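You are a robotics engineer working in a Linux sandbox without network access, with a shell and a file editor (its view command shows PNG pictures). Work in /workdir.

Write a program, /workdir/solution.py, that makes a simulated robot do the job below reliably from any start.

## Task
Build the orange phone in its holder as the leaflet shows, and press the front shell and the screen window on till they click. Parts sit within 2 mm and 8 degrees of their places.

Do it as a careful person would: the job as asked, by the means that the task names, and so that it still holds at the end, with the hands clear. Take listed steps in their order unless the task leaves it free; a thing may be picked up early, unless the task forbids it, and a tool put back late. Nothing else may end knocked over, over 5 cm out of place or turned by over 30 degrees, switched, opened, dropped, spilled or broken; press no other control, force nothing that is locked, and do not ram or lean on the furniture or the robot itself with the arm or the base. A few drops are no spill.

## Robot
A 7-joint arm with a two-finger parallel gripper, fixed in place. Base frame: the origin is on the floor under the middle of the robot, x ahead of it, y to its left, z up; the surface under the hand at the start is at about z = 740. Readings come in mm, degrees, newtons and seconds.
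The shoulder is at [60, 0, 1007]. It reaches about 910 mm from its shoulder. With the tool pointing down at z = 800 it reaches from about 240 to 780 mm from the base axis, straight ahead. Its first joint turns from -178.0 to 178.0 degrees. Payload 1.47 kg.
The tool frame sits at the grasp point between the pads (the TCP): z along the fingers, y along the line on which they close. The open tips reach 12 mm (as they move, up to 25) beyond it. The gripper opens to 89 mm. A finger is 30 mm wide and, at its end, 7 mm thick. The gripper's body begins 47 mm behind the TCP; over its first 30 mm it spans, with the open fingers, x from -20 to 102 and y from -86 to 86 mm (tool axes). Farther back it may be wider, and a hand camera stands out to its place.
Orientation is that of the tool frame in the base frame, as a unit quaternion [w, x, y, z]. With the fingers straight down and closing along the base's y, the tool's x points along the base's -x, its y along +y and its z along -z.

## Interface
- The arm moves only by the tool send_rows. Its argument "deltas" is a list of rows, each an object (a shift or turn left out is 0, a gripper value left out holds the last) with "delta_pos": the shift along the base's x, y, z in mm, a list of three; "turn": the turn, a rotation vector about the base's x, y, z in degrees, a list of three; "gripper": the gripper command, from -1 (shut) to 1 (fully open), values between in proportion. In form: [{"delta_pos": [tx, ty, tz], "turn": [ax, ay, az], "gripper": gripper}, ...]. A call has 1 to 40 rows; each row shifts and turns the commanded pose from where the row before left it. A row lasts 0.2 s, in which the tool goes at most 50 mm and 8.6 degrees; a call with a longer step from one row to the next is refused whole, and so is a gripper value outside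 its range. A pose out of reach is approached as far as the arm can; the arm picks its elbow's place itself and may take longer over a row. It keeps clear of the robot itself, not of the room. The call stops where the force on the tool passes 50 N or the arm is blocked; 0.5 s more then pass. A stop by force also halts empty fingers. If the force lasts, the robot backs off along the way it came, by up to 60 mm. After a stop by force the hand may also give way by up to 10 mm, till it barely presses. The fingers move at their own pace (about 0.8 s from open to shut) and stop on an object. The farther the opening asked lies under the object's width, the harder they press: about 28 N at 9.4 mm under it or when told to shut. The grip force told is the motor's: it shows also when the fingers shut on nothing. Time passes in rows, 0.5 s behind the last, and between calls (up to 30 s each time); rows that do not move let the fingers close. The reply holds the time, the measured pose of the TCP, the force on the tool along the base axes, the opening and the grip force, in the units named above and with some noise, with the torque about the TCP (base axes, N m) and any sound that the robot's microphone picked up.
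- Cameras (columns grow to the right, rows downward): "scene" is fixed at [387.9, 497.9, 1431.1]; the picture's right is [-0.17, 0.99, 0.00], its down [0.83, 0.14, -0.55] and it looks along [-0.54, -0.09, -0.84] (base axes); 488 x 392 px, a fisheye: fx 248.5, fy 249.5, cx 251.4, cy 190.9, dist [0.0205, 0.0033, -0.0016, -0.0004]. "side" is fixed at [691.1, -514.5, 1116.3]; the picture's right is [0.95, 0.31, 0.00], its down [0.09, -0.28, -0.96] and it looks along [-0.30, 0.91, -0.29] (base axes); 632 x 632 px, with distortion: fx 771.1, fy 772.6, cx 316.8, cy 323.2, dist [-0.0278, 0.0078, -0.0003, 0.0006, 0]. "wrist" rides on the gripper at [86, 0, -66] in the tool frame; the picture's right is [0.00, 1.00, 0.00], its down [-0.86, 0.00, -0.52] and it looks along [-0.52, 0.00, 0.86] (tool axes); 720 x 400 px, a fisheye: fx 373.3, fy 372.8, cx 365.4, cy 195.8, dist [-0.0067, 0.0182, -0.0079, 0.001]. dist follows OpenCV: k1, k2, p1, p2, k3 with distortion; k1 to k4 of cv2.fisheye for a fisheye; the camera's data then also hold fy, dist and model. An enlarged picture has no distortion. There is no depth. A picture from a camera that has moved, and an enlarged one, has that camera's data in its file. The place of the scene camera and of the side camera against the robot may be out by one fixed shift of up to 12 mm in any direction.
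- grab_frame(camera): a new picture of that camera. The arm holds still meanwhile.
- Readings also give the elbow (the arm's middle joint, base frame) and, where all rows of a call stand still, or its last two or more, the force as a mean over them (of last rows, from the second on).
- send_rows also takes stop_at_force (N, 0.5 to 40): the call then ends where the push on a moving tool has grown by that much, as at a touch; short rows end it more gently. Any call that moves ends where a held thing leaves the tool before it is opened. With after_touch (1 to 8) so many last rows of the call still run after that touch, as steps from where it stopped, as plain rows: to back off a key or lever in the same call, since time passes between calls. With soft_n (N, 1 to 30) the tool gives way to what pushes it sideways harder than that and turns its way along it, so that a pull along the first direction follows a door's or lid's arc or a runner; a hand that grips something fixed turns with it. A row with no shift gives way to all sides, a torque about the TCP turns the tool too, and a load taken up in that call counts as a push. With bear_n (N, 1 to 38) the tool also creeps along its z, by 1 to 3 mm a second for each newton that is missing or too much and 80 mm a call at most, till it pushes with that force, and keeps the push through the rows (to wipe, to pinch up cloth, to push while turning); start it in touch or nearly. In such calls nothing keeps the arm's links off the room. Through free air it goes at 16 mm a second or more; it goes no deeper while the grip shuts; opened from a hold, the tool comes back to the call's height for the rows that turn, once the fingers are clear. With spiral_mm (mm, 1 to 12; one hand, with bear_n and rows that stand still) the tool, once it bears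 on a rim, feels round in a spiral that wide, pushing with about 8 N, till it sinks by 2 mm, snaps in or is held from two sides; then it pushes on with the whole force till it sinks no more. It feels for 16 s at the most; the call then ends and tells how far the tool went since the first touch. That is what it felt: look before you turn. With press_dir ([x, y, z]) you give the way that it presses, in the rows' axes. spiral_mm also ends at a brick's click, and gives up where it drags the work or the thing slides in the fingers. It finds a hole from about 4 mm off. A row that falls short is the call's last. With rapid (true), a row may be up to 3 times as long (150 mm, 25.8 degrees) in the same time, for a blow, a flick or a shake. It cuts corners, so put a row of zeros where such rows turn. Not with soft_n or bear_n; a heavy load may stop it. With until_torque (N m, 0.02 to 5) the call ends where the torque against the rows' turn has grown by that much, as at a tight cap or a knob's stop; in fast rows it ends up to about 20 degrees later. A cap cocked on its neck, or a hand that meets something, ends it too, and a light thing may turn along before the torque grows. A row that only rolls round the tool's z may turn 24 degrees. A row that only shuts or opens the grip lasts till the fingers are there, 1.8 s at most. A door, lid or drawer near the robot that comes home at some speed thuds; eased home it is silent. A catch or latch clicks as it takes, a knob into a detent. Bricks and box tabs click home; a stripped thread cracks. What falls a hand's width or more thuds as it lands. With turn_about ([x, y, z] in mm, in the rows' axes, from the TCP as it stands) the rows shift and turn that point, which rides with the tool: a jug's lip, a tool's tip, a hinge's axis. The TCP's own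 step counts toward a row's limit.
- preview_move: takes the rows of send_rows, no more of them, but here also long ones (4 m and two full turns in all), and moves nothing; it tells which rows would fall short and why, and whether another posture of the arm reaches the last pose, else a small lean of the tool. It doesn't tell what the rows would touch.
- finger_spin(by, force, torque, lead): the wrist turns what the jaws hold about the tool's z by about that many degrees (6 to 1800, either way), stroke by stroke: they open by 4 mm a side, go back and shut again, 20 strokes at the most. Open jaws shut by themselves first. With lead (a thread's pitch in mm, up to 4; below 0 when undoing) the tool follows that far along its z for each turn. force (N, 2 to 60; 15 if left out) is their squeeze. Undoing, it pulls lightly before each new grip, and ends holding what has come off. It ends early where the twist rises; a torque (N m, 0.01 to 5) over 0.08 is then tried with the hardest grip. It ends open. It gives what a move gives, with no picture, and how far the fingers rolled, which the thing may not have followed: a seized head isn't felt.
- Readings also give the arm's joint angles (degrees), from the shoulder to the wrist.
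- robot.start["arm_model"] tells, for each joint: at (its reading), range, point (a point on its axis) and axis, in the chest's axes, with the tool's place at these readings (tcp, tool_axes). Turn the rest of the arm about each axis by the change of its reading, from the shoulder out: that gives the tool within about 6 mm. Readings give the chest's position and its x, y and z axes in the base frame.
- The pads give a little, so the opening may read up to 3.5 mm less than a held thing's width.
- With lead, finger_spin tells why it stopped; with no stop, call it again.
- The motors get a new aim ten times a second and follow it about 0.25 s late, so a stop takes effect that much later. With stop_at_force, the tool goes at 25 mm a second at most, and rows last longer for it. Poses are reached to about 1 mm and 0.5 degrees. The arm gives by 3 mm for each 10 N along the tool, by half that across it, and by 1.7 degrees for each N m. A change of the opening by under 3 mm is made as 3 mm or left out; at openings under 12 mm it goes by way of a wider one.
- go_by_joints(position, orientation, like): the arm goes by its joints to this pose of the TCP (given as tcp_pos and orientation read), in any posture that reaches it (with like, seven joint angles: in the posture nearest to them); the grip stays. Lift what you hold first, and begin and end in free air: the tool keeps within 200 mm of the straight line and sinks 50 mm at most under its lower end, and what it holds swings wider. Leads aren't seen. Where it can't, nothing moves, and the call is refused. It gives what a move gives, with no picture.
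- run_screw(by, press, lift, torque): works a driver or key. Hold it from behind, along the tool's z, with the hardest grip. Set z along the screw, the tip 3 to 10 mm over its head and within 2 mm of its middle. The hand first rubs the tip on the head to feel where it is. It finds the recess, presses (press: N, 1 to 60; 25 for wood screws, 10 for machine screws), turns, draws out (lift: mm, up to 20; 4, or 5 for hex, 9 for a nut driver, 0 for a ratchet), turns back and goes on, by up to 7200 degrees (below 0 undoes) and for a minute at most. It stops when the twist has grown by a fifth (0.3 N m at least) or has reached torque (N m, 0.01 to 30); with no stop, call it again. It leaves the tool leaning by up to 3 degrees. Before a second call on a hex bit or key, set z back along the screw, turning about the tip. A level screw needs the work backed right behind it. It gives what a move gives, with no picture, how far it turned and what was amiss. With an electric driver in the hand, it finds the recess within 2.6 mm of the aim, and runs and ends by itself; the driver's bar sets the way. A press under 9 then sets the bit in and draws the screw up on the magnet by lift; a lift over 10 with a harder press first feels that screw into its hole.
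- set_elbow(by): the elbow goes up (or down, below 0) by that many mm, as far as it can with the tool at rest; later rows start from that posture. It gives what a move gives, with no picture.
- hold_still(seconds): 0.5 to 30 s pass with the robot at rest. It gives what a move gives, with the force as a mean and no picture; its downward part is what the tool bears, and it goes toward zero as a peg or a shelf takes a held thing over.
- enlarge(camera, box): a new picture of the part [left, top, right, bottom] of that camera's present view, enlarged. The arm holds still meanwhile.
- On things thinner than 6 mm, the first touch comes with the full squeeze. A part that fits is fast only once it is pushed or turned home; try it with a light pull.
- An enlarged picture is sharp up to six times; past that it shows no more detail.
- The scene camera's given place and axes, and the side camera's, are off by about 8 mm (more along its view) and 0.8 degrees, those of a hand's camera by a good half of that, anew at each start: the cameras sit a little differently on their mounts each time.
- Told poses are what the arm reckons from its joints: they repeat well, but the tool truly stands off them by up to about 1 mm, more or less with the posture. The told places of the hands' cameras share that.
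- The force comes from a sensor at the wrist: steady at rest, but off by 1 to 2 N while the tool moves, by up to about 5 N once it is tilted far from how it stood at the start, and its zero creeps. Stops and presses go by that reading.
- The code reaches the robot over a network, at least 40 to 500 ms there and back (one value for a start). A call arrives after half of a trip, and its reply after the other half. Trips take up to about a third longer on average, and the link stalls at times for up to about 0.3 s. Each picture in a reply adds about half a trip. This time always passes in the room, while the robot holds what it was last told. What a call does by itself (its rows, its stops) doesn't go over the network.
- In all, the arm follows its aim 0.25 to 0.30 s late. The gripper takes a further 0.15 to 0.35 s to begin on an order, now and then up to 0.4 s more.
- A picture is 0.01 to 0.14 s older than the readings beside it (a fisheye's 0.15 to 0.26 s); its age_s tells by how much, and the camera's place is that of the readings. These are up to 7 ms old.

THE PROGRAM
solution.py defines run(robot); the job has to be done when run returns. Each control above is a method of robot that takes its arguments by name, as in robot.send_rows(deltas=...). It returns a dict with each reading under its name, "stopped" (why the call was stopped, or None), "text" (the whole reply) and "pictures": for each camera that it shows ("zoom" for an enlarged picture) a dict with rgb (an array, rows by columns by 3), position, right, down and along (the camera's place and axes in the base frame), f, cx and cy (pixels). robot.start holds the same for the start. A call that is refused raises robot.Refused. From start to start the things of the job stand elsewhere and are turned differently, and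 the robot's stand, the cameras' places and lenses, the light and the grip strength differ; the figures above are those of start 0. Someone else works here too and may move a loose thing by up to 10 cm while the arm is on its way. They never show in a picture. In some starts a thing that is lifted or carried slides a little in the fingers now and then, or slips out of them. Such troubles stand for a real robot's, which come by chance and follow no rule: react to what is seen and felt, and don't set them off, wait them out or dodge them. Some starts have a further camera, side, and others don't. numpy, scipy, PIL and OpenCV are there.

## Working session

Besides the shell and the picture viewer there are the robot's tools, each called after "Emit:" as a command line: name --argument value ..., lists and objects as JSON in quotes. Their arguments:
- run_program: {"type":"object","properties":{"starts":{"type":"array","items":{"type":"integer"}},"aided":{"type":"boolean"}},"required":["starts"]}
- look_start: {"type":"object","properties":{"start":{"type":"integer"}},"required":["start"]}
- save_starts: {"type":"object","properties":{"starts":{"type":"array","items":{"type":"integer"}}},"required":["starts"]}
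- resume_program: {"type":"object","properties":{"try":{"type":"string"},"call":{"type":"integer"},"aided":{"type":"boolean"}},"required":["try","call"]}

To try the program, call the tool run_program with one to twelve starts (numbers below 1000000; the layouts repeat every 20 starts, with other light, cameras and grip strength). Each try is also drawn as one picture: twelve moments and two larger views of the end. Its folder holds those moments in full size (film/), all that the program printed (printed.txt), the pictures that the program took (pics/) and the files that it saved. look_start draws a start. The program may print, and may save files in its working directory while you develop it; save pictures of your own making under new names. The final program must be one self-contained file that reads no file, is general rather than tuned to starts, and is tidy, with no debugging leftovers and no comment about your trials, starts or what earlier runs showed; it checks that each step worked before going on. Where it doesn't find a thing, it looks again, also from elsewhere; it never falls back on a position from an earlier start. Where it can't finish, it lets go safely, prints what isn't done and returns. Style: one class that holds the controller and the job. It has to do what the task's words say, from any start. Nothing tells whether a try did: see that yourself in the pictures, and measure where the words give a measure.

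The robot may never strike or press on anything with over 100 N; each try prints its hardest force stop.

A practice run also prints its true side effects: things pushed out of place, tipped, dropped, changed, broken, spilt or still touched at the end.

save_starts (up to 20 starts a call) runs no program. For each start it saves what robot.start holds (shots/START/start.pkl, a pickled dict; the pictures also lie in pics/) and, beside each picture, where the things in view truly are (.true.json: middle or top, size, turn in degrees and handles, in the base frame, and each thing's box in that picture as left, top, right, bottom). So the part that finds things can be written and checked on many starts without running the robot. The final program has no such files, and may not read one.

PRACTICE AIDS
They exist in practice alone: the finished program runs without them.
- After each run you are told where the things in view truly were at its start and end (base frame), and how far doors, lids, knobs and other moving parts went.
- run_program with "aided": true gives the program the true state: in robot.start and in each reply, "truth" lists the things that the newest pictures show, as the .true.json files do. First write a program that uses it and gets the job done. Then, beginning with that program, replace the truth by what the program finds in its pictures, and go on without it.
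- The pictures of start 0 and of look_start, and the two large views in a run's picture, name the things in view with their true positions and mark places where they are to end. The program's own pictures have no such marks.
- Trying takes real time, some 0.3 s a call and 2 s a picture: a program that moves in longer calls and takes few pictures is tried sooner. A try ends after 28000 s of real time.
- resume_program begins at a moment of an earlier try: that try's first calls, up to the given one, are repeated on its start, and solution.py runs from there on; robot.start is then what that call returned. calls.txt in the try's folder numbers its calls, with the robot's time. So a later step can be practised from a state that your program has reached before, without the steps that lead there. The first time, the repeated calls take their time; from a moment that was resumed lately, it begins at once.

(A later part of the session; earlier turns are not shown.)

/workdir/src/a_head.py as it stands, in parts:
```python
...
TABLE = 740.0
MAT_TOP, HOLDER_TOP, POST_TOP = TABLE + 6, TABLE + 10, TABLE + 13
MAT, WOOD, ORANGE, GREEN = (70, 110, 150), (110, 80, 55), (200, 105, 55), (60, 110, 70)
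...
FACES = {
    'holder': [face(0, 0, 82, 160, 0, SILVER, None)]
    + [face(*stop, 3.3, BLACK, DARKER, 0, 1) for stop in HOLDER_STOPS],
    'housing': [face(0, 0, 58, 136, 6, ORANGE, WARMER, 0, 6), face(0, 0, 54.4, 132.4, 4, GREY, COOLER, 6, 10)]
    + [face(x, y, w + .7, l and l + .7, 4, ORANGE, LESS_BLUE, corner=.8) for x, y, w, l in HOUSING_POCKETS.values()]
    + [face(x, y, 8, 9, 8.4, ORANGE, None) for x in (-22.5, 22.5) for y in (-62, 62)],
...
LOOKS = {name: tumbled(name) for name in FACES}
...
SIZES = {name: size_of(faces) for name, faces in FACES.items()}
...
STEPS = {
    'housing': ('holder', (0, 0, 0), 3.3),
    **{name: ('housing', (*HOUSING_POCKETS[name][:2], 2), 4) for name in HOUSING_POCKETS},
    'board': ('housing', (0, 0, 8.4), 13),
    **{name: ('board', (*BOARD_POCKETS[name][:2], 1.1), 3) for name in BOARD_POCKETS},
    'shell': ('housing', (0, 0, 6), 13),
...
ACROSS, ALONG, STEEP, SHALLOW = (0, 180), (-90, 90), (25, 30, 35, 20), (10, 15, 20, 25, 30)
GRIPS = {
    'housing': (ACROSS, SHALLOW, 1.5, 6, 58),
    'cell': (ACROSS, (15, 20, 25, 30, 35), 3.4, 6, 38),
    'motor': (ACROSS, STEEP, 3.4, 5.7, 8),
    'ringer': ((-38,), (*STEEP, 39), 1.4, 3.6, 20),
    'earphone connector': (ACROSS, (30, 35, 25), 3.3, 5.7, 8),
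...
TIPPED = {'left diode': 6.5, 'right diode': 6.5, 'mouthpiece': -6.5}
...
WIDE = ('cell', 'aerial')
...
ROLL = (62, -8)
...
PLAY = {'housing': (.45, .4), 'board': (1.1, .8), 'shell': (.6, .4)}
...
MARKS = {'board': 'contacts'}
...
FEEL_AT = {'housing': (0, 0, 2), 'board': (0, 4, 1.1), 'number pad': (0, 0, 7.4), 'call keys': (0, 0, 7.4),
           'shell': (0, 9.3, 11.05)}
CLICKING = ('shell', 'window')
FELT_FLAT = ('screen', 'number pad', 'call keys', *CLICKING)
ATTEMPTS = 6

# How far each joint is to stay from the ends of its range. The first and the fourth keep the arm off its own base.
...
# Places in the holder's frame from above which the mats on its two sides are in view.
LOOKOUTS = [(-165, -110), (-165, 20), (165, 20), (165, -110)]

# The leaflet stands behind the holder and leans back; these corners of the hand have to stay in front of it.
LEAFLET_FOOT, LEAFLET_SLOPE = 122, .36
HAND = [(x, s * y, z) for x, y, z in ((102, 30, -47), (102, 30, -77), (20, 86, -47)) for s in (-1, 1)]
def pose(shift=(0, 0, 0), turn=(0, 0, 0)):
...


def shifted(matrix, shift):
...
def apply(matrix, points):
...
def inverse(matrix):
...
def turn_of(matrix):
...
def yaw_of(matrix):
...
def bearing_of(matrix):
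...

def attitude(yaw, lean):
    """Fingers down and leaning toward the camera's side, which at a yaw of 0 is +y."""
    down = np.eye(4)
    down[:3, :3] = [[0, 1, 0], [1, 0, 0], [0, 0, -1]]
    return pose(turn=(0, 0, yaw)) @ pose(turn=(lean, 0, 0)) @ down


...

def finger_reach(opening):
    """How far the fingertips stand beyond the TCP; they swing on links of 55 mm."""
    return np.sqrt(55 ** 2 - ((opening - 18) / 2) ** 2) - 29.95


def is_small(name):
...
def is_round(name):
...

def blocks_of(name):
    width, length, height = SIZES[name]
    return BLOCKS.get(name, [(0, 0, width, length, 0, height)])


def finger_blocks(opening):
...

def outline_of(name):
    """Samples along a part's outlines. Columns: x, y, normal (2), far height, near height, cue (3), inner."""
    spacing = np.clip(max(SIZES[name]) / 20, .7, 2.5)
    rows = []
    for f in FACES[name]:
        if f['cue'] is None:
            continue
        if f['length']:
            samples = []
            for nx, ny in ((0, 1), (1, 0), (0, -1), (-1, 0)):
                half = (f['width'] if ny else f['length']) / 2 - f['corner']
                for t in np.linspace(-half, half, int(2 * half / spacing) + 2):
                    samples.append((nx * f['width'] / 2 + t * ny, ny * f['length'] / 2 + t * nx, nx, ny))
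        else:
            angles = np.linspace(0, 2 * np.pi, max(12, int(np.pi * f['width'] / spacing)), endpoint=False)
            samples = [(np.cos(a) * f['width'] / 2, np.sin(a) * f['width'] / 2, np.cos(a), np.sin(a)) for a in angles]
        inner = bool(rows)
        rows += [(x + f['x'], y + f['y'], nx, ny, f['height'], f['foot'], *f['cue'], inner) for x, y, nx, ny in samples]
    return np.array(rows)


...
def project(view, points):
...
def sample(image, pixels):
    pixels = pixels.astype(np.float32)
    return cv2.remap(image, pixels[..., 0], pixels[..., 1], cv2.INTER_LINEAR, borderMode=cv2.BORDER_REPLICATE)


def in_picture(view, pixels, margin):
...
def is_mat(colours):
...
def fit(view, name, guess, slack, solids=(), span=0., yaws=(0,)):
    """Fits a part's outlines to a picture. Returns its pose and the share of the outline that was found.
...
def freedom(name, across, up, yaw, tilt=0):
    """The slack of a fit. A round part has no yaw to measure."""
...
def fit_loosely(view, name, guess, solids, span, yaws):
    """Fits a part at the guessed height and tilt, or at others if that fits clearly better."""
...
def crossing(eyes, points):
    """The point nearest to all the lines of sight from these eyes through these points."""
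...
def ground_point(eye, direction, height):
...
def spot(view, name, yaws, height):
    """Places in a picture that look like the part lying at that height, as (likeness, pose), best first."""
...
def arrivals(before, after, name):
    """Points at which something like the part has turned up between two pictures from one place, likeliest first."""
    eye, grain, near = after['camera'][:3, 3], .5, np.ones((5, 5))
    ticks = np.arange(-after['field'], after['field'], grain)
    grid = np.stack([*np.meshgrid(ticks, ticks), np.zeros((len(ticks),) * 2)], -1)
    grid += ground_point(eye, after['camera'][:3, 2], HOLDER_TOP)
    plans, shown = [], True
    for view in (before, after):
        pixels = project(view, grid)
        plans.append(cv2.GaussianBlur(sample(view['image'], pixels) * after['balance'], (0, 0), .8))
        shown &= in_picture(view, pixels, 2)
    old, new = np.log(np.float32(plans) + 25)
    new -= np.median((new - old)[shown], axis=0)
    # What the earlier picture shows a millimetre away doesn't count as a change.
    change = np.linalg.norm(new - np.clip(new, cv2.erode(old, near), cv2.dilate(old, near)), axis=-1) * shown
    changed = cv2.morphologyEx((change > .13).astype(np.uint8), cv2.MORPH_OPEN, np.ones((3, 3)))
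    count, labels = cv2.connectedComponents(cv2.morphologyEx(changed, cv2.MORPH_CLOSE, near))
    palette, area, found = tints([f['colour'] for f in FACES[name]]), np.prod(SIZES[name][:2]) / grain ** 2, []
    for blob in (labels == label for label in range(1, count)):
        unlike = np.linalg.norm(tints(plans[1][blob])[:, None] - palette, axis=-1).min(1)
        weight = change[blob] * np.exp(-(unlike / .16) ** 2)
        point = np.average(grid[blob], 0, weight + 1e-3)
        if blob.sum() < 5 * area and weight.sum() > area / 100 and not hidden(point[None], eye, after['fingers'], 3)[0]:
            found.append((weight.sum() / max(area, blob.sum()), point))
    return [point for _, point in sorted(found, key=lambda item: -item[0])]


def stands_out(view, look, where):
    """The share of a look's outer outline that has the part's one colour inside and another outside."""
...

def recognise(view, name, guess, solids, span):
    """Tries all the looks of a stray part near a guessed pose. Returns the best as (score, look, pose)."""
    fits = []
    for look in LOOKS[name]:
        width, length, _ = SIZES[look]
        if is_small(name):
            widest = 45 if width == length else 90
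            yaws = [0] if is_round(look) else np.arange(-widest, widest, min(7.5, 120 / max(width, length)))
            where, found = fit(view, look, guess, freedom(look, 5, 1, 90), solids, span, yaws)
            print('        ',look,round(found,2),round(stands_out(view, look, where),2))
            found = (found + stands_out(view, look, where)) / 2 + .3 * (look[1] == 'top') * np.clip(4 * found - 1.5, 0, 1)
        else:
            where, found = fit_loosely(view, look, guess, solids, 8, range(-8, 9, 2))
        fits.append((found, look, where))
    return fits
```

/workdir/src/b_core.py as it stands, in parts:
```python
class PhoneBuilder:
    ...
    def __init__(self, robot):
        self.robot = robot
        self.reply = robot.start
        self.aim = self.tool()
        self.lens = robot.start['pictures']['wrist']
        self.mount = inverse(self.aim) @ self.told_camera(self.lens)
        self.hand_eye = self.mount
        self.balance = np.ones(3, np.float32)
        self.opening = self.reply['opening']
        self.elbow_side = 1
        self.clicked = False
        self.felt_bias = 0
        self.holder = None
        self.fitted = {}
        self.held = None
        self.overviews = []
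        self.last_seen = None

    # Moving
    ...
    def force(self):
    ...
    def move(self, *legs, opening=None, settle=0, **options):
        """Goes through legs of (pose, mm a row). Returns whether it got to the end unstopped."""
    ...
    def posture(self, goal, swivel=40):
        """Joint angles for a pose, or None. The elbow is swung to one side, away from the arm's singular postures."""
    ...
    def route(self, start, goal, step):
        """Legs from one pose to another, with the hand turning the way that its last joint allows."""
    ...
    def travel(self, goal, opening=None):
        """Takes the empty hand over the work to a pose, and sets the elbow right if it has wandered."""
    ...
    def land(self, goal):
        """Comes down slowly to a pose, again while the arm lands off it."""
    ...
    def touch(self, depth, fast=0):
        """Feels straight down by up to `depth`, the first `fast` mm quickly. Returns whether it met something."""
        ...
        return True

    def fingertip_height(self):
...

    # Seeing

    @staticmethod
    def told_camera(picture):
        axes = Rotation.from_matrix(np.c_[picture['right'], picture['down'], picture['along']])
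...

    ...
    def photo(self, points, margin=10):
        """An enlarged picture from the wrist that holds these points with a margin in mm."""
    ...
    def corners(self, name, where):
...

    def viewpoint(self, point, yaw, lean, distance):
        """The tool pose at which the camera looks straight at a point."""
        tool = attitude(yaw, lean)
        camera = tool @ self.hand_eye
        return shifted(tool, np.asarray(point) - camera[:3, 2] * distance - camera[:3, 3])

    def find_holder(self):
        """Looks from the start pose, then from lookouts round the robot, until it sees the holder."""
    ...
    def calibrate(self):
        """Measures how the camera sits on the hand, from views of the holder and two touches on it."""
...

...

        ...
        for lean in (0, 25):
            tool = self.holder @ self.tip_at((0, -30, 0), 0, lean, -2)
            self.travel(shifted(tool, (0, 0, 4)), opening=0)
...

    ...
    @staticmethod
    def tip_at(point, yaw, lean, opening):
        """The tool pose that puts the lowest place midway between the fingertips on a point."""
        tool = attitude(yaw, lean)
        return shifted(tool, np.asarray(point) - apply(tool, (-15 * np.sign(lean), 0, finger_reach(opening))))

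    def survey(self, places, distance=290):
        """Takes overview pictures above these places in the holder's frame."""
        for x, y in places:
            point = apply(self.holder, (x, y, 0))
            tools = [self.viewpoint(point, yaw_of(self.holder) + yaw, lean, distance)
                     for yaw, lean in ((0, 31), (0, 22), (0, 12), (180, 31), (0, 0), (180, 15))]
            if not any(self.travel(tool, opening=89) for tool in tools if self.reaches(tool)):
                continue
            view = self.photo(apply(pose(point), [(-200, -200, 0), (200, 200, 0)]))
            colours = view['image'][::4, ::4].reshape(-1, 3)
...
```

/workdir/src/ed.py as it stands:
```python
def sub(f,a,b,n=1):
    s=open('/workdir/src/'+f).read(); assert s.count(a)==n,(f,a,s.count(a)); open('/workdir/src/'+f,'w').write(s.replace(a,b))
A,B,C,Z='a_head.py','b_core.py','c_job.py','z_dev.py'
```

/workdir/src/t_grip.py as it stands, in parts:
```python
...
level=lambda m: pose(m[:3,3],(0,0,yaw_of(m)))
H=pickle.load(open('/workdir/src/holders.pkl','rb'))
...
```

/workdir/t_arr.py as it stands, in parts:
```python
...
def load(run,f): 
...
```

View /workdir/v/a.png

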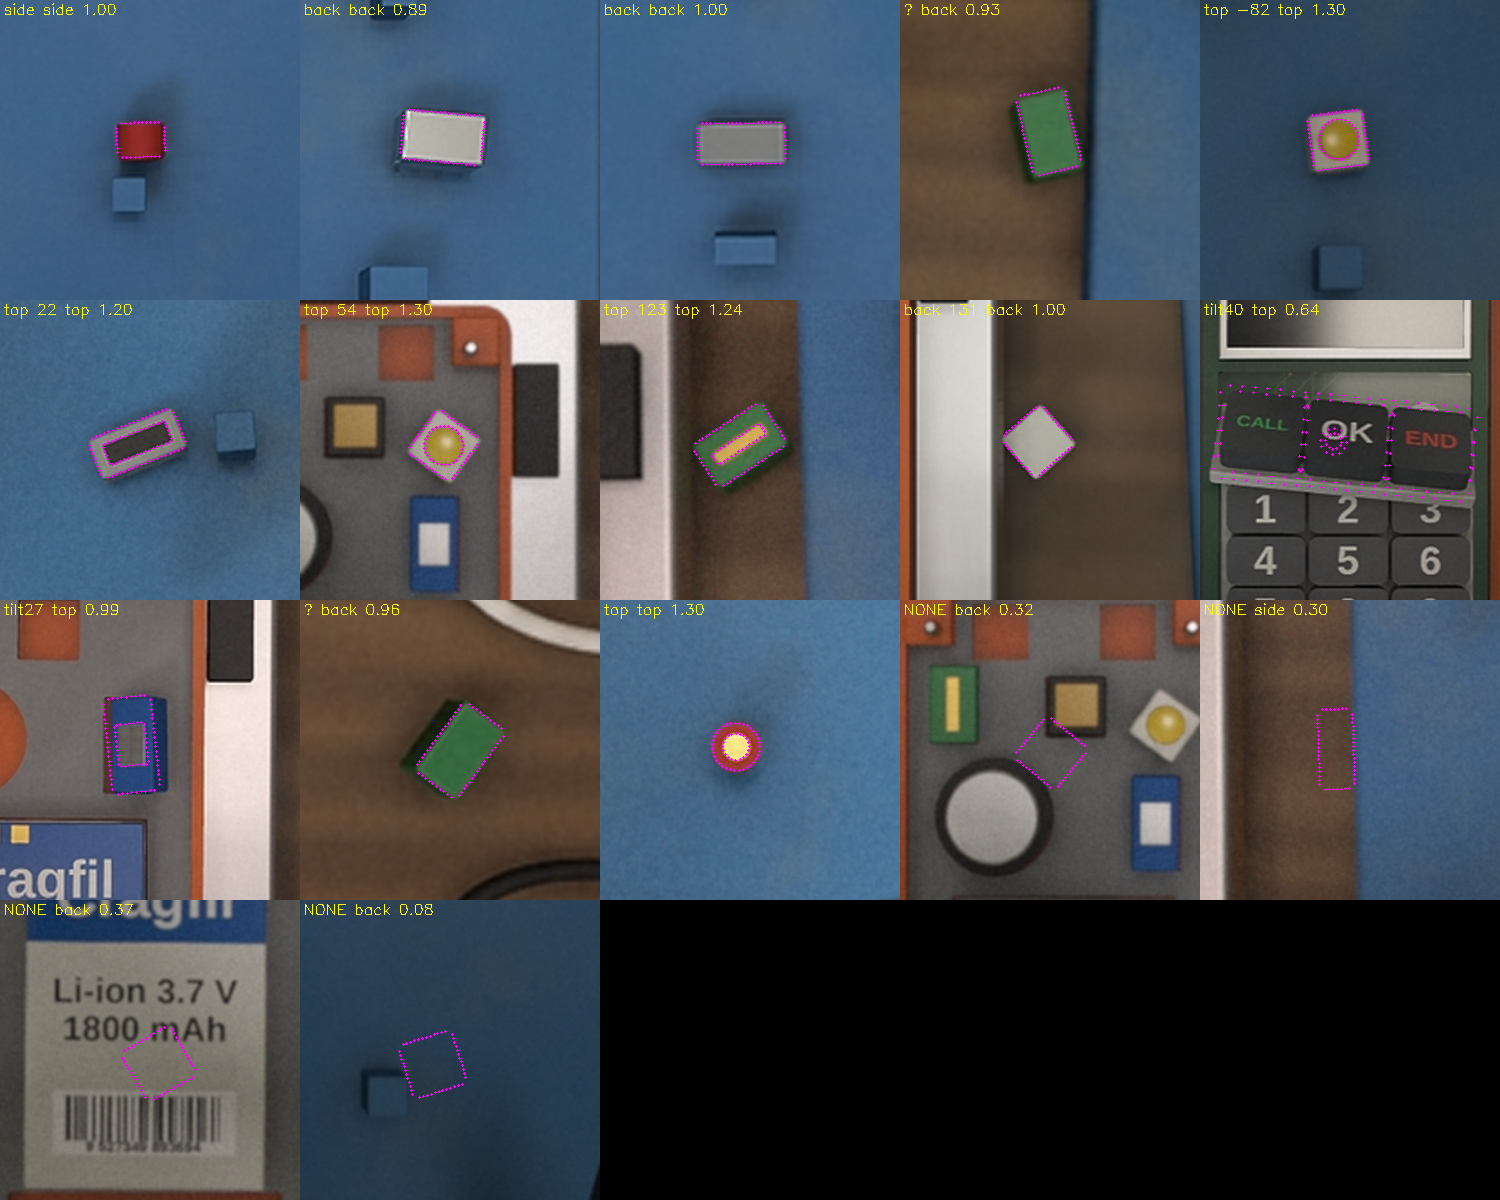

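```bash
cd /workdir/src; cat > e3.py <<'EOF'
from ed import *
s=open('a_head.py').read(); s=s[:s.index('def recognise')]
s+='''def recognise(view, name, guess, solids, span):
    """Tries all the looks of a stray part near a guessed pose. Returns the best as (score, look, pose)."""
    if not is_small(name):
        where, found = fit_loosely(view, (name, 'top'), guess, solids, 8, range(-8, 9, 2))
        return found, (name, 'top'), where
    fits = []
    for look in LOOKS[name]:
        width, length, _ = SIZES[look]
        widest = 45 if width == length else 90
        yaws = [0] if is_round(look) else np.arange(-widest, widest, min(7.5, 120 / max(width, length)))
        where, found = fit(view, look, guess, freedom(look, 5, 1, 90), solids, span, yaws)
        marked = (look[1] == 'top') * np.clip(4 * found - 1.5, 0, 1)
        fits.append(((found + stands_out(view, look, where)) / 2 + .3 * marked, look, where))
    score, look, where = max(fits, key=lambda item: item[0])
    if look == ('call keys', 'top'):
        # Only their colours tell the two ends apart.
        _, turned = spot({**view, 'field': 45}, name, yaw_of(where) + np.array([0, 180]), where[2, 3])[0]
        where = pose(where[:3, 3], (0, 0, yaw_of(turned)))
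    return score, look, where
'''
open('a_head.py','w').write(s)
sub(A,'''def finger_reach(opening):''','''def tip_at(point, yaw, lean, opening):
    """The tool pose that puts the lowest place midway between the fingertips on a point."""
    tool = attitude(yaw, lean)
    return shifted(tool, np.asarray(point) - apply(tool, (-15 * np.sign(lean), 0, finger_reach(opening))))


def pinch(name, yaw, lean, low, top, width):
    """The tool pose against a part at which the patch that the pads press on lies at the part's middle."""
    slope, limit = np.tan(np.radians(lean)), 1 if is_round(name) else SIZES[name][yaw % 180 == 0] / 4
    back = np.clip((top - low) * (1 / slope - slope) / 3, -limit, limit) if lean else 0
    return tip_at(apply(pose(turn=(0, 0, yaw)), (0, -back, low)), yaw, lean, width)


def finger_reach(opening):''')
sub(A,'''def outline_of(name):''','''def finger_points(opening):
    """Points on the ends of the fingers and on the sides that a leaning hand turns down."""
    points = []
    for _, middle, width, thickness, root, end in finger_blocks(opening):
        section = ([(-width / 2, z) for z in np.arange(root, end, 2)]
                   + [(x, end) for x in np.arange(-width / 2, width / 2 + 1, 2)])
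        points += [(x, middle + y, z) for y in np.linspace(-thickness / 2, thickness / 2, int(thickness / 1.7)) for x, z in section]
    return np.array(points)


def outline_of(name):''')
sub(A,'''def attitude(yaw, lean):''','''def distance(one, other):
    """How far apart two poses are, seen from above."""
    return np.linalg.norm(one[:2, 3] - other[:2, 3])


def attitude(yaw, lean):''')
s=open('b_core.py').read()
s=s[:s.index("    @staticmethod\n    def tip_at")]+'''    def look_down(self, point, distance):
        """Takes the camera above a point, or as nearly above it as the arm can. Returns whether it got there."""
        tools = (self.viewpoint(point, yaw_of(self.holder) + yaw, lean, distance) for yaw, lean in (
            (0, 31), (0, 22), (0, 12), (180, 31), (-90, 31), (90, 31), (0, 0), (180, 15), (-90, 15), (90, 15)))
        return any(self.travel(tool, opening=89) for tool in tools if self.reaches(tool))

    def wide_photo(self):
        camera = self.tool() @ self.hand_eye
        view = self.photo(apply(camera, [(0, 0, 100)]), 100)
        return {**view, 'image': view['image'].astype(np.uint8), 'fitted': set(self.fitted)}

    def survey(self, places):
        """Takes overview pictures above these places in the holder's frame."""
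        views = [self.wide_photo() for x, y in places if self.look_down(apply(self.holder, (x, y, 0)), 290)]
        for view in views:
            colours = view['image'][::4, ::4].reshape(-1, 3)
            mat = colours[is_mat(colours)]
            if len(mat) > 1000:
                view['balance'] = self.balance = (MAT / np.median(mat, axis=0)).astype(np.float32)
        return views
'''
s=s.replace("self.tip_at(","tip_at(").replace("""        self.held = None
        self.overviews = []
        self.last_seen = None
""","""        self.homes = {}
        self.loose = {}
        self.overviews = []
        self.before = []
        self.held = None
        self.width = 0
""").replace("lean, distance)","lean, away)").replace("point, yaw, lean, distance):","point, yaw, lean, away):").replace("* distance - camera","* away - camera").replace("def look_down(self, point, distance)","def look_down(self, point, away)")
open('b_core.py','w').write(s)
sub(A,'''    return cv2.remap(image, pixels[..., 0]''','''    return cv2.remap(np.float32(image), pixels[..., 0]''')
EOF
python e3.py; grep -n "distance\|away" b_core.py
cat > c_job.py <<'EOF'

    def candidates(self, name, views, turns):
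        """Poses at which these overview pictures seem to show the part top up, as (score, pose), best first."""
        yaw, height = yaw_of(self.holder), MAT_TOP if name in UNPROPPED else POST_TOP
        spots = [(likeness - abs((yaw_of(guess) - yaw + 180) % 360 - 180) / 2000, guess, view)
                 for view in views for likeness, guess in spot(view, name, yaw + np.array(turns), height)
                 if self.may_be(name, guess)]
        scored = []
        for likeness, guess, view in sorted(spots, key=lambda item: -item[0])[:24]:
            where, found = fit(view, name, guess, freedom(name, 3, 0, 4), span=1.5, yaws=(-3, 0, 3))
            scored.append((likeness + found / 2, where))
        scored.sort(key=lambda item: -item[0])
        return [(score, where) for i, (score, where) in enumerate(scored)
                if all(distance(where, better) > 8 for _, better in scored[:i])]

    def may_be(self, name, where):
        """Whether the part can lie here: in front of the leaflet, and not where its twin is."""
        twins = [self.place(other) if other in self.fitted else self.loose.get(other)
                 for other in STEPS if other != name and FACES[other] is FACES[name]]
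        return ((inverse(self.holder) @ where)[1, 3] < LEAFLET_FOOT + 20
                and all(twin is None or distance(where, twin) > 5 for twin in twins))

    def take_stock(self):
        """Finds the parts on the mats, with a second round of pictures if need be. Returns whether the work can begin."""
        for places in (LOOKOUTS, SPARE_LOOKOUTS):
            self.overviews += self.survey(places)
            for name in [name for name in STEPS if name not in self.homes]:
                turns = (-5, 0, 5) if places is LOOKOUTS and name not in UNPROPPED else any_turn(name)
                for score, where in self.candidates(name, self.overviews, [0] if is_round(name) else turns)[:1]:
                    if score > .8:
                        self.homes[name] = self.loose[name] = where
            if len(self.homes) == len(STEPS):
                break
        return 'housing' in self.homes

    def inspect(self, name):
        """Measures a part from two places, if it lies as expected. Returns its pose and the last picture, or None."""
        if name not in self.loose:
            return None
        where, eyes, points, top = self.loose[name], [], [], (0, 0, FACES[name][0]['height'])
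        aside = -50 * self.holder[:3, 0] * np.sign(apply(inverse(self.holder), where[:3, 3])[0] or 1)
        for shift, span in ((aside, 8), ((0, 0, 0), 4)):
            where = self.presented(name, where)
            grip = self.grip(name, where)
            tools = [] if grip is None else [shifted(where @ grip, np.add(shift, (0, 0, lift))) for lift in (20, 35, 50)]
            if not any(self.travel(tool, opening=89) for tool in tools if self.reaches(tool)):
                return None
            view = self.photo(self.corners(name, where), 14)
            if is_small(name):
                where, found = fit(view, name, where, freedom(name, 5, 0, 5), view['fingers'], span, (-8, -4, 0, 4, 8))
            else:
                where, found = fit_loosely(view, name, where, view['fingers'], span, (-8, -4, 0, 4, 8))
            if found < .5:
                return None
            eyes.append(view['camera'][:3, 3])
            points.append(apply(where, top))
        where = shifted(where, crossing(eyes, points) - points[-1])
        return (where, view) if abs(where[2, 3] - self.loose[name][2, 3]) < 2.5 else None

    def place(self, name):
        """Where the holder or a fitted part is."""
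        return self.holder if name == 'holder' else self.seat(name) @ self.fitted[name]

    def seat(self, name):
        base, place, _ = STEPS[name]
        return self.place(base) @ pose(place)

    def built(self, without):
        """The holder and what is in it, as solids."""
        return [(self.place(name), blocks_of(name)) for name in ['holder', *self.fitted] if name != without]

    def solids(self, view, without):
        """What may hide a thing in the holder from the camera."""
        return view['fingers'] + self.built(without)

    def see_base(self, name, where):
        """Measures the holder and what the part goes on, with the part at `where`. Returns the picture, or None."""
        view = self.photo(self.corners(name, self.seat(name)), 70)
        base, part = STEPS[name][0], [(where, blocks_of(name))]
        holder, found = fit(view, 'holder', self.holder, freedom('holder', 2, 1, 1), self.solids(view, 'holder') + part, 2.5)
        if found < .5:
            return None
        self.holder = holder
        if name not in PLAY:
            seen, found = fit(view, MARKS.get(base, base), self.place(base), freedom(base, 1, 0, .5),
                              self.solids(view, base) + part, 1)
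            if found > (.7 if base in MARKS else .5):
                self.note(base, seen)
        return view

    def note(self, name, where):
        """Records where a fitted part sits, within the play that it has."""
        offset, (shift, turn) = inverse(self.seat(name)) @ where, PLAY.get(name, (2, 8))
        self.fitted[name] = pose((*offset[:2, 3].clip(-shift, shift), 0), (0, 0, yaw_of(offset).clip(-turn, turn)))
        self.loose.pop(name, None)

    def see_held(self, name):
        """Measures how the part sits in the fingers."""
        view = self.photo(self.corners(name, self.tool() @ self.held))
        where, found = fit(view, name, view['tool'] @ self.held, freedom(name, 3, 0, 3 * (not is_small(name))), view['fingers'], 4)
        if not is_small(name):
            slid, found_slid = fit(view, name, where, freedom(name, 5, 5, 5, 8), view['fingers'], 2)
            change = inverse(where) @ slid
            if found_slid > found + .12 and (abs(change[2, 3]) > 2.5 or abs(turn_of(change)).max() > 3):
                where, found = slid, found_slid
        held = inverse(view['tool']) @ where
        if found > .3 and abs(held[1, 3]) < 1.5:
            self.held = held

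    # Fitting a part

    def reaches(self, tool, opening=89):
        tips = [(15, side * (opening / 2 + 7), finger_reach(opening)) for side in (-1, 1)]
        _, y, z = apply(inverse(self.holder) @ tool, HAND + tips).T
        return (y < LEAFLET_FOOT + LEAFLET_SLOPE * (z + HOLDER_TOP - TABLE)).all() and self.posture(tool) is not None

    def grip(self, name, where):
        """The tool's pose against the part, such that the arm reaches both the part and its seat."""
        yaws, leans, low, top, width = GRIPS[name]
        grips = (pinch(name, yaw, lean, low, top, width) for yaw in yaws for lean in leans)
        places = where, shifted(where, (0, 0, 20)), self.seat(name)
        return next((grip for grip in grips if all(self.reaches(place @ grip, width + 10) for place in places)), None)

    def presented(self, name, where):
        """A round part can be taken from any side; this turns its pose till the arm reaches it."""
        poses = (where @ pose(turn=(0, 0, turn)) for turn in TURNS if is_round(name))
        return next((turned for turned in poses if self.grip(name, turned) is not None), where)

    def holds(self):
        return self.held is not None and -2.5 < self.reply['opening'] - self.width < 1.5

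    def clear_height(self):
        """A height at which a part passes over everything on the mats and in the holder."""
        tops = [self.place(name)[2, 3] + max(block[5] for block in blocks_of(name)) for name in self.fitted]
        return max([POST_TOP + 9, *tops]) + 5

    def lift(self, height):
        self.move((shifted(self.aim, (0, 0, 3)), 1.5), (shifted(self.aim, (0, 0, max(5, height))), 6), settle=4)

    def pick(self, name, where, view):
        """Feels for the ground beside the part, which tells its height, then takes it. Returns whether it holds it."""
        grip, (_, _, low, _, width) = self.grip(name, where), GRIPS[name]
        if grip is None:
            return False
        self.move((shifted(where @ grip, (0, 0, 16)), 8), opening=max(width + 10, 18), settle=3)
        self.move((shifted(where @ grip, (0, 0, 9)), 4))
        touched, ground = self.touch(low + 22, fast=8), self.fingertip_height()
        gap = where[2, 3] - ground
        if touched and where[2, 2] > .999 and -2.5 < gap < 10:
            lower = gap - (POST_TOP - MAT_TOP) * (gap > 3.5)
            where, _ = fit(view, name, shifted(where, (0, 0, -lower)), freedom(name, 3, 0, 3), view['fingers'], 2)
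        goal = where @ grip
        blocked = ground + .3 - where[2, 3] - low
        if touched and blocked > 1.5 + 2 * (low < 0):
            return False
        self.land(shifted(goal, (0, 0, max(0, blocked) * touched)))
        self.move(opening=max(0, width - 10))
        # The closing fingers centre the part and square it up.
        off = inverse(self.tool()) @ goal
        self.held, self.width = pose(off[:3, 3] * (1, 0, 1), turn_of(off) * (0, 1, 0)) @ inverse(grip), width
        if self.holds():
            self.lift(self.clear_height() - where[2, 3])
        return self.holds()

    def insert(self, name):
        """Carries the part to its seat and sets it down till it goes in. Returns whether it got there."""
        _, place, entry = STEPS[name]
        depth, tip = entry - place[2], TIPPED.get(name, 0)
        dip = SIZES[name][1] / 2 * np.sin(np.radians(abs(tip)))
        down = depth - .8 if depth < 3.2 else 2.5 if name in CLICKING else 1.2

        def above(height, offset=(0, 0)):
            return self.seat(name) @ pose((*offset, height + dip), (tip, 0, 0)) @ inverse(self.held)

        def miss():
            return (inverse(self.seat(name)) @ self.tool() @ self.held)[:3, 3] - (0, 0, dip)

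        self.see_held(name)
        over = above(self.clear_height() - self.seat(name)[2, 3])
        if not self.holds() or not self.move(*self.route(self.aim, over, 12), settle=5) or not self.holds():
            return False
        self.see_held(name)
        self.see_base(name, self.tool() @ self.held)
        self.move((above(depth + 4), 4), settle=1)
        levels = []
        for attempt in range(12):
            offset = .12 * max(0, attempt - 2) ** .8 * np.array([np.cos(2.4 * attempt), np.sin(2.4 * attempt)])
            for again in range(5):
                self.move((above(depth + 3, offset), 3), (above(depth + 1.5, offset), .5), settle=1)
                if not self.holds():
                    return False
                if abs(miss()[:2] - offset).max() < .3 + .05 * again:
                    break
            self.touch(1.5 + (1.5 if is_small(name) or name == 'cell' else depth + 1.5))
            if (not is_small(name) or name == 'call keys') and name != 'window' and miss()[2] > down - .5:
                self.rub(np.zeros(3), 1.8)
            levels.append(miss()[2])
            sunk, aside = depth - levels[-1], abs(miss()[:2]).max()
            if name == 'window':
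                done = aside < .25 + .02 * attempt
            elif name in PLAY:
                done = levels[-1] < down and aside < .55 + .1 * attempt or attempt > 2 and aside < .3
            else:
                done = (sunk > .8 or sunk > .25 and aside < .45 or max(levels) - levels[-1] > 1.2 and aside < .6
                        or attempt > (4 if is_small(name) else 1) and aside < .25)
            if done or attempt == 11:
                break
            self.move((shifted(self.aim, (0, 0, max(3, sunk + 2))), 1.5), settle=3)
            if not self.holds():
                break
            self.see_held(name)
            self.see_base(name, self.tool() @ self.held)
        for _ in range(4 * (name in WIDE)):
            sunk = self.place('housing')[2, 3] + 6.3 - self.fingertip_height()
            if sunk < 0:
                break
            self.move((shifted(self.aim, (0, 0, self.tool()[2, 3] - self.aim[2, 3] + sunk + .3)), .7), settle=2)
        return True

    def set_down(self):
        """Lowers what the hand holds till it rests on something."""
        height = self.fingertip_height() - TABLE
        return self.touch(height + 6, fast=max(0, height - 22))

    def release(self, room=4):
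        """Opens the fingers a little if they hold something, and rises."""
        if self.holds():
            sprung = self.tool()[2, 3] - self.aim[2, 3]
            if sprung > .8:
                self.move((shifted(self.aim, (0, 0, sprung - .4)), 1))
        if self.held is not None and self.reply['opening'] > 1:
            self.move(opening=max(self.reply['opening'] + 1.5 + room, 13))
        self.held = None
        self.move((shifted(self.aim, (0, 0, 4)), 2), (shifted(self.aim, (0, 0, 18)), 7))

    def press(self):
        """Pushes down harder and harder, giving way sideways, till just past the click or to a limit of force."""
        zero = self.force() * (1, 1, 0)
        for _ in range(18):
            push, last = self.force() - zero, self.clicked
            spare = (30 if last else 42) - np.linalg.norm(self.force())
            step = (*np.clip(.3 * push[:2], -1.5, 1.5), -min(2.5, spare / 4))
            if spare < 2 or not self.move((shifted(self.aim, step), .6)) or last:
                break

    def feel(self, tip, point):
        """Comes down on a point from just above it. Returns how far above it the fingertips met something."""
        self.move((tip, 3), settle=1)
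        return self.fingertip_height() - point[2] if self.touch(self.fingertip_height() - point[2] + 4) else -np.inf

    def rub(self, toward, push=1.):
        """With a fingertip on a part, drags it by a shift and then round in a small circle, so that it drops in."""
        start = shifted(self.aim, (0, 0, -push))
        angles = np.linspace(0, 3 * np.pi, 13)
        ring = [toward + .8 * np.array([np.cos(angle), np.sin(angle), 0]) for angle in angles]
        self.move(*[(shifted(start, shift), .7) for shift in (0 * toward, toward, *ring, toward)])

    def see_seated(self, view, name):
        """Fits a part at its seat. Returns its pose and the share of its outline that was found."""
        return fit(view, MARKS.get(name, name), self.seat(name), freedom(name, 3, 0, 5), self.solids(view, name), 3, (-4, 0, 4))

    def check(self, name):
        """Looks at the part in its seat and feels whether it is down; rubs it in or presses it home as needed."""
        point, flat = FEEL_AT.get(name, (0, 0, SIZES[name][2])), name in FELT_FLAT
        looks = [tip_at(point, 0, lean, -2) for lean in (30, 25, 20, 10, 0)]
        look = next((tip for tip in looks if self.reaches(self.seat(name) @ tip)), looks[-1])
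        tip = looks[-1] if flat else look
        self.loose.pop(name, None)
        for attempt in range(6 if name in CLICKING else 4):
            self.travel(shifted(self.seat(name) @ look, (0, 0, 14)), opening=89)
            view = self.see_base(name, self.seat(name))
            if view is None:
                return False
            if is_small(name):
                view = self.photo(self.corners(name, self.seat(name)), 14)
            where, found = self.see_seated(view, name)
            if found < .4:
                if name not in CLICKING:
                    return False
                where = self.seat(name)
            self.loose[name], aside = where, abs(inverse(self.seat(name)) @ where)[:2, 3].max()
            self.move((shifted(self.seat(name) @ tip, (0, 0, 12)), 4), opening=0, settle=5)
            over = shifted(self.seat(name) @ tip, (0, 0, 7 if name in ('board', 'shell') else 4))
            top = apply(self.seat(name), point) + (0, 0, self.felt_bias * flat)
            proud = self.feel(over, top)
            there = proud > -1.6
            if name in CLICKING and there and proud < 2.4 and not self.clicked:
                self.press()
                proud = self.feel(over, top)
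            if name in CLICKING:
                sits = there and (self.clicked and proud < 1.8 or attempt > 2 and proud < .5)
            else:
                sits = there and proud < (.85 if flat else .75) and aside < 1.3
            if sits:
                self.note(name, where)
                # The parts that are felt with the fingers upright serve as each other's gauge.
                self.felt_bias += proud * (flat and name not in CLICKING)
            elif there and proud < 3.9:
                self.rub(self.seat(name)[:3, 3] - where[:3, 3])
            self.move((shifted(self.tool(), (0, 0, 16)), 4))
            if sits or not there or proud >= 3.9:
                return sits
        return False

    # Getting a stray part back

    def note_way(self, start, end):
        """Takes a picture of the stretch that a part is about to be carried over, to find it by if it falls."""
        self.before = self.survey([apply(inverse(self.holder), start[:3, 3] + end[:3, 3] >> 1)[:2]])

    def relief(self, name, points):
        """The height of whatever, apart from the part itself, stands under these points."""
        heights, on_mat = np.full(len(points), TABLE), np.c_[points[:, :2], np.full(len(points), MAT_TOP)]
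        for view in self.overviews + self.before:
            pixels = project(view, on_mat)
            heights[in_picture(view, pixels, 0) & is_mat(sample(view['image'], pixels[None])[0])] = MAT_TOP
        solids = self.built(name) + [(where, blocks_of(other)) for other, where in self.loose.items() if other != name]
        for other, home in self.homes.items():
            width, length, _ = SIZES[other]
            solids.append((home, [(0, 0, width + 8, length + 8, 0, MAT_TOP - home[2, 3]), (0, 0, .8 * width, .8 * length, 0, 0)]))
        for where, blocks in solids:
            local = apply(inverse(where), points)[:, :2]
            for x, y, width, length, _, top in blocks:
                under = (abs(local - (x, y)) < (width / 2 + .3, length / 2 + .3)).all(1)
                heights[under] = np.maximum(heights[under], where[2, 3] + top)
        return heights

    def resting(self, name, where, eye):
        """Slides a pose along the line of sight from an eye to where the part would rest on what is there."""
        top = apply(where, (0, 0, SIZES[name][2]))
        for height in np.arange(HOLDER_TOP + 22, TABLE - 1, -1):
            point = ground_point(eye, top - eye, height + SIZES[name][2])
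            under = self.relief(name, apply(where, [(0, 0, 0)]) + point - top)
            if height <= under[0]:
                break
        return shifted(where, point - top)

    def examine(self, name, guess, span):
        """Looks at a stray part from above and from beside that. Returns its look and its pose, or None."""
        if not self.may_be(name, guess) or not self.look_down(guess[:3, 3], 170 if is_small(name) else 200):
            return None
        view = self.photo(self.corners(name, guess), 45 if is_small(name) else 25)
        score, look, where = recognise(view, name, guess, view['fingers'], span)
        if score < .5 or not self.may_be(name, where):
            return None
        top = (0, 0, FACES[look][0]['height'])
        eyes, points = [view['camera'][:3, 3]], [apply(where, top)]
        tools = [shifted(self.aim, side * self.aim[:3, 1]) for side in (45, -45)]
        if any(self.travel(tool) for tool in tools if self.reaches(tool)):
            view = self.photo(self.corners(name, where), 45 if is_small(name) else 25)
            other, found = fit(view, look, where, freedom(look, 5, 0, 2), view['fingers'], 3)
            if found > .5:
                where = shifted(where, crossing([*eyes, view['camera'][:3, 3]], [*points, apply(other, top)]) - points[0])
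        return look, where

    def leads(self, name):
        """Guesses at where a stray part is, each with its uncertainty: from its last place, then from new pictures."""
        if name in self.loose:
            yield self.loose[name], 8
        last = (self.tool() if name not in self.homes else self.homes[name])
        for before in self.before + sorted(self.overviews, key=lambda view: distance(view['camera'], last)):
            if not self.travel(before['tool'], opening=89):
                continue
            view = self.wide_photo()
            eye, height = view['camera'][:3, 3], SIZES[name][2]
            if is_small(name):
                points = [point for point in arrivals(before, view, name) if before['fitted'] == view['fitted']
                          or (abs(apply(inverse(self.holder), point)[:2]) > (32, 71)).any()]
                for point in points[:4]:
                    yield self.resting(name, pose(point - (0, 0, height), (0, 0, yaw_of(self.holder))), eye), 3.5
            for score, where in self.candidates(name, [view], any_turn(name))[:2]:
                if score > (.8 if is_small(name) else .55):
                    yield self.resting(name, where, eye), 3.5

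    def bench(self, name):
        """Where a stray part is laid down: a large one where it lay at first, a small one where the housing lay."""
        return self.homes['housing' if is_small(name) else name] if name in self.homes else self.homes['housing']

    def free_grips(self, look, where, rolls):
        """Ways to take a stray part without touching anything else, as (tool pose against it, width, roll), best first."""
        top, options = SIZES[look][2], []
        ways = [(0, ROLL[0])] * rolls + [(yaw, lean) for lean in (20, 32, 45) for yaw in ACROSS + ALONG]
        for yaw, lean in ways:
            width = SIZES[look][yaw % 180 != 0]
            grip = pinch(look, yaw, lean, min(1, top - 3.5), top, width)
            fingers = apply(where @ grip, np.r_[finger_points(width + 2), finger_points(width + 8)])
            rise = max(0, (self.relief(look[0], fingers) + .3 - fingers[:, 2]).max())
            grip = inverse(where) @ shifted(where @ grip, (0, 0, rise))
            if width < 70 and all(self.reaches(shifted(where @ grip, (0, 0, lift)), width + 8) for lift in (0, 30)):
                options.append((max(1.5, round(rise)), grip, width, ROLL[0] - ROLL[1] if lean == ROLL[0] else 0))
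        return [option[1:] for option in sorted(options, key=lambda option: option[0])]

    def laying(self, look, grip, roll):
        """The tool's pose for laying a stray part on the bench, turned so that it can be taken again, or None."""
        name, tools = look[0], []
        for turn in TURNS:
            where = self.bench(name) @ pose(turn=(0, 0, turn))
            tool = where @ pose((0, 0, 3), (-roll, 0, 0)) @ grip
            if self.reaches(tool) and self.reaches(shifted(tool, (0, 0, 30))):
                if look[1] == 'top' and self.grip(name, where) is not None:
                    return tool
                if look[1] != 'top' and self.reaches(where @ tip_at((0, 0, 0), 0, ROLL[0], 10)):
                    return tool
                tools.append(tool)
        return tools[0] if tools else None

    def rescue(self, look, where, skip):
        """Takes a stray part to the bench, or rolls it over if it lies there already but not top up."""
        name, top = look[0], SIZES[look][2]
        rolls = look[1] != 'top' and distance(where, self.bench(name)) < 25
        options = [(grip, width, goal) for grip, width, roll in self.free_grips(look, where, rolls)[:5]
                   for goal in [self.laying(look, grip, roll)] if goal is not None]
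        self.loose[name] = where
        self.note_way(where, self.bench(name))
        for grip, width, goal in (options[skip:] + options[:skip])[:3]:
            if not self.travel(shifted(where @ grip, (0, 0, top + 8)), opening=max(width + 7, 14)):
                continue
            # The fingers grow a little longer as they close.
            longer = max(0, finger_reach(width) - finger_reach(width + 7))
            rise = self.tool()[2, 3] + longer + .3 - (where @ grip)[2, 3] if self.touch(top + 9 + longer, fast=5) else 0
            if self.fingertip_height() > where[2, 3] + top - .5:
                continue
            self.land(shifted(where @ grip, (0, 0, max(0, self.tool()[2, 3] + longer + .3 - (where @ grip)[2, 3]) if rise else 0)))
            self.move(opening=max(0, width - 14))
            self.held, self.width = inverse(self.tool()) @ where, self.reply['opening'] + 1
            if max(1.5, width - 7) < self.reply['opening'] < width + 4:
                self.lift(self.clear_height() + 8 - where[2, 3])
                self.move(*self.route(self.aim, shifted(goal, (0, 0, self.clear_height() + 5 - self.bench(name)[2, 3])), 12))
                del self.loose[name]
                if self.holds():
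                    self.set_down()
                    laid = self.tool() @ self.held
                    self.loose[name] = pose((*laid[:2, 3], self.bench(name)[2, 3]), (0, 0, yaw_of(laid)))
            self.release()
            return

    def recover(self, name):
        """Finds a part that isn't where it should be, and seats it or lays it out afresh. Returns whether it did."""
        checked, moves, stuck, last = False, 0, 0, None
        for _ in range(10):
            sight = next(filter(None, (self.examine(name, guess, span) for guess, span in self.leads(name))), None)
            if sight is None:
                return False
            look, where = sight
            if look[1] == 'top':
                offset = inverse(self.seat(name)) @ where
                if not checked and abs(offset[:3, 3]).max() < 3.5 and abs(yaw_of(offset)) < 12:
                    checked = True
                    if self.check(name):
                        return True
                    continue
                where = self.presented(name, where)
                if moves and distance(where, self.bench(name)) < 25 and self.grip(name, where) is not None:
                    self.loose[name] = pose((*where[:2, 3], self.bench(name)[2, 3]), (0, 0, yaw_of(where)))
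                    return True
            stuck = stuck + 1 if last is not None and last[0] == look and distance(where, last[1]) < 2 else 0
            self.rescue(look, where, stuck)
            moves, last = moves + 1, sight
        return False

    # The job

    def review(self, cover):
        """Looks over the parts that are about to be covered. Returns whether all still sit."""
        if cover not in COVERED or not self.look_down(self.holder[:3, 3], 200):
            return True
        view = self.photo(self.corners('housing', self.place('housing')))
        for name in [name for name in self.fitted if STEPS[name][0] == COVERED[cover] and name not in PLAY]:
            where, found = self.see_seated(view, name)
            if (found < .4 or distance(where, self.seat(name)) > 1.6) and not self.check(name):
                del self.fitted[name]
                self.recover(name)
                return False
        return True

    def assemble(self, name):
        """One try at bringing a part to its seat. Returns whether the part is seated or at hand for another try."""
        self.clicked = False
        self.note_way(self.loose.get(name, self.holder), self.seat(name))
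        sight = self.inspect(name)
        if sight is not None:
            arrived = self.pick(name, *sight) and self.insert(name)
            if self.holds() and not arrived:
                self.set_down()
            self.release(2 if name in WIDE else 4)
            if arrived and self.check(name):
                return True
            if not arrived:
                del self.loose[name]
        return self.recover(name) or self.recover(name)

    def build(self):
        """Does the job and says what is left undone."""
        try:
            if self.find_holder() and (self.calibrate() or self.calibrate()) and self.take_stock():
                self.finish()
        except self.robot.Refused as refusal:
            print('The robot refused a call:', refusal)
        if self.holds():
            self.set_down()
            self.release()
        self.move((shifted(self.aim, (0, 0, 90)), 15), settle=3)
        if len(self.fitted) < len(STEPS):
            print('Not fitted:', ', '.join(name for name in STEPS if name not in self.fitted))

    def finish(self):
        tries = dict.fromkeys(STEPS, 0)
        while len(self.fitted) < len(STEPS):
            name = next(name for name in STEPS if name not in self.fitted)
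            tries[name] += 1
            if tries[name] > ATTEMPTS or self.review(name) and not self.assemble(name):
                break
EOF
cat > e4.py <<'EOF'
from ed import *
sub(C,"apply(inverse(self.holder), start[:3, 3] + end[:3, 3] >> 1)[:2]","apply(inverse(self.holder), (start[:3, 3] + end[:3, 3]) / 2)[:2]")
sub(A,'''CLICKING = ('shell', 'window')
''','''CLICKING = ('shell', 'window')
UNPROPPED = ('housing', 'shell')
COVERED = {'board': 'housing', 'shell': 'board'}
''')
sub(A,'''ATTEMPTS = 6
''','''TURNS = (0, 180, 30, -30, 60, -60, 90, -90, 120, -120, 150, -150)
ATTEMPTS = 6
''')
sub(A,'''(165, 20), (165, -110)]
''','''(165, 20), (165, -110)]
SPARE_LOOKOUTS = [(240, -40), (90, -40), (-90, -40), (-240, -40)]
''')
sub(A,'''def blocks_of(name):''','''def any_turn(name):
    return [0] if is_round(name) else range(-180, 180, 10 if max(SIZES[name]) < 25 else 6)


def blocks_of(name):''')
sub(A,"    return [point for _, point in sorted(found, key=lambda item: -item[0])]","    return [point for score, point in sorted(found, key=lambda item: -item[0]) if score > .04]")
EOF
python e4.py
cat > t_bench.py <<'EOF'
exec(open('/workdir/src/t_grip.py').read().split("if __name__")[0])
import time
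T=pickle.load(open('/workdir/src/truth.pkl','rb'))
for L in range(20):
    b.holder=level(H[L]); b.holder[2,3]=750; b.fitted={k:np.eye(4) for k in('housing','board','shell')}; b.elbow_side=-1 if bearing_of(b.holder)>0 else 1
    home=level(T[L]['housing']); b.homes={'housing':home}
    for dy in (0,-35):
        h=home@pose((0,dy,0))
        roll=[t for t in TURNS if all(b.reaches(h@pose(turn=(0,0,t))@tip_at((0,0,z),0,l,10)) for l,z in((62,0),(62,30),(-8,0),(-8,30)))]
        gr={n[:4]:next((t for t in TURNS if b.grip(n,h@pose(turn=(0,0,t))) is not None),None) for n in STEPS if is_small(n)}
        print(L,round(yaw_of(b.holder)),(inverse(b.holder)@h)[:2,3],'r%d'%np.hypot(*h[:2,3]),roll,{k:v for k,v in gr.items() if v!=0})
EOF
python t_bench.py
```

```text
77:        """Joint angles for a pose, or None. The elbow is swung to one side, away from the arm's singular postures."""
194:    def viewpoint(self, point, yaw, lean, away):
198:        return shifted(tool, np.asarray(point) - camera[:3, 2] * away - camera[:3, 3])
263:    def look_down(self, point, away):
265:        tools = (self.viewpoint(point, yaw_of(self.holder) + yaw, lean, away) for yaw, lean in (
0 -45 [-210.   39.] r554 [0, -30, -60, 90, -90, 120] {}
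0 -45 [-212.    4.] r520 [0, -30, 60, -60, 90, -90, 120, 150] {}
1 -45 [-215.   48.] r562 [0, -60, 90, -90, 120] {}
1 -45 [-214.   13.] r527 [0, -30, -60, 90, -90, 120] {}
2 -45 [-211.   22.] r538 [-30, 60, -60, 90, -90, 120, -120] {}
2 -45 [-202.  -11.] r504 [-30, 60, -60, 90, -90, 120, -120] {}
3 -45 [-212.   48.] r708 [0, 60, -60, 90] {}
3 -45 [-212.   13.] r674 [0, -30, 60, -60, 90, -90] {}
4 -90 [-217.   50.] r529 [60, -60, 90, -90, -120] {}
4 -90 [-218.   15.] r496 [30, 60, -60, 90, -90, 120, -120, -150] {}
5 -91 [-219.   57.] r520 [60, -60, 90, -90] {}
5 -91 [-220.   22.] r486 [30, 60, -60, 90, -90, -120, -150] {}
6 -90 [-222.   53.] r514 [60, -60, 90, -90, -150] {}
6 -90 [-220.   18.] r479 [180, 30, 60, -60, 90, -90, -120, -150] {}
7 -45 [-204.   34.] r652 [-30, 60, -60, 90, -90] {}
7 -45 [-203.   -1.] r618 [-30, 60, -60, 90, -90] {}
8 -90 [-209.   44.] r518 [30, 60, -60, 90, -90, 120, -120] {}
8 -90 [-208.    9.] r484 [30, -30, 60, -60, 90, -90, -120, -150] {}
9 -45 [-218.   57.] r614 [60, -60, 90, -90] {}
9 -45 [-219.   22.] r579 [0, -30, 60, -60, 90, -90, 120] {}
10 -46 [-215.   50.] r712 [60, -60, 90] {}
10 -46 [-215.   15.] r677 [0, -30, 60, -60, 90, -90] {}
11 -45 [-201.   48.] r561 [0, 60, -60, 90, -90, 120] {}
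11 -45 [-202.   13.] r526 [0, -30, 60, -60, 90, -90, 120, -120] {}
12 -45 [-199.   58.] r671 [60, -60, 90] {}
12 -45 [-200.   23.] r636 [0, -30, 60, -60, 90, -90] {}
13 -45 [-218.   47.] r608 [60, -60, 90, -90] {}
13 -45 [-216.   13.] r573 [-30, 60, -60, 90, -90, 120, -120] {}
14 -45 [-232.   42.] r603 [-30, 60, -60, 90, -90] {}
14 -45 [-231.    7.] r568 [-30, 60, -60, 90, -90, 120, -120] {}
15 -45 [-210.   49.] r565 [-30, 60, -60, 90, -90, 120, -120] {}
15 -45 [-214.   15.] r530 [-30, 60, -60, 90, -90, 120, -120] {}
16 -45 [-226.   46.] r659 [0, -30, 60, -60, 90] {}
16 -45 [-226.   11.] r624 [0, -30, 60, -60, 90, -90] {}
17 -45 [-213.   58.] r571 [60, -60, 90, -90] {}
17 -45 [-213.   23.] r536 [-30, 60, -60, 90, -90, 120, -120] {}
18 -45 [-216.   40.] r611 [0, -30, -60, 90, -90, 120] {}
18 -45 [-215.    5.] r576 [0, -30, 60, -60, 90, -90, 120] {}
19 -45 [-217.   56.] r581 [-60, 90, -90] {}
19 -45 [-216.   21.] r547 [0, -30, -60, 90, -90, 120] {}
```

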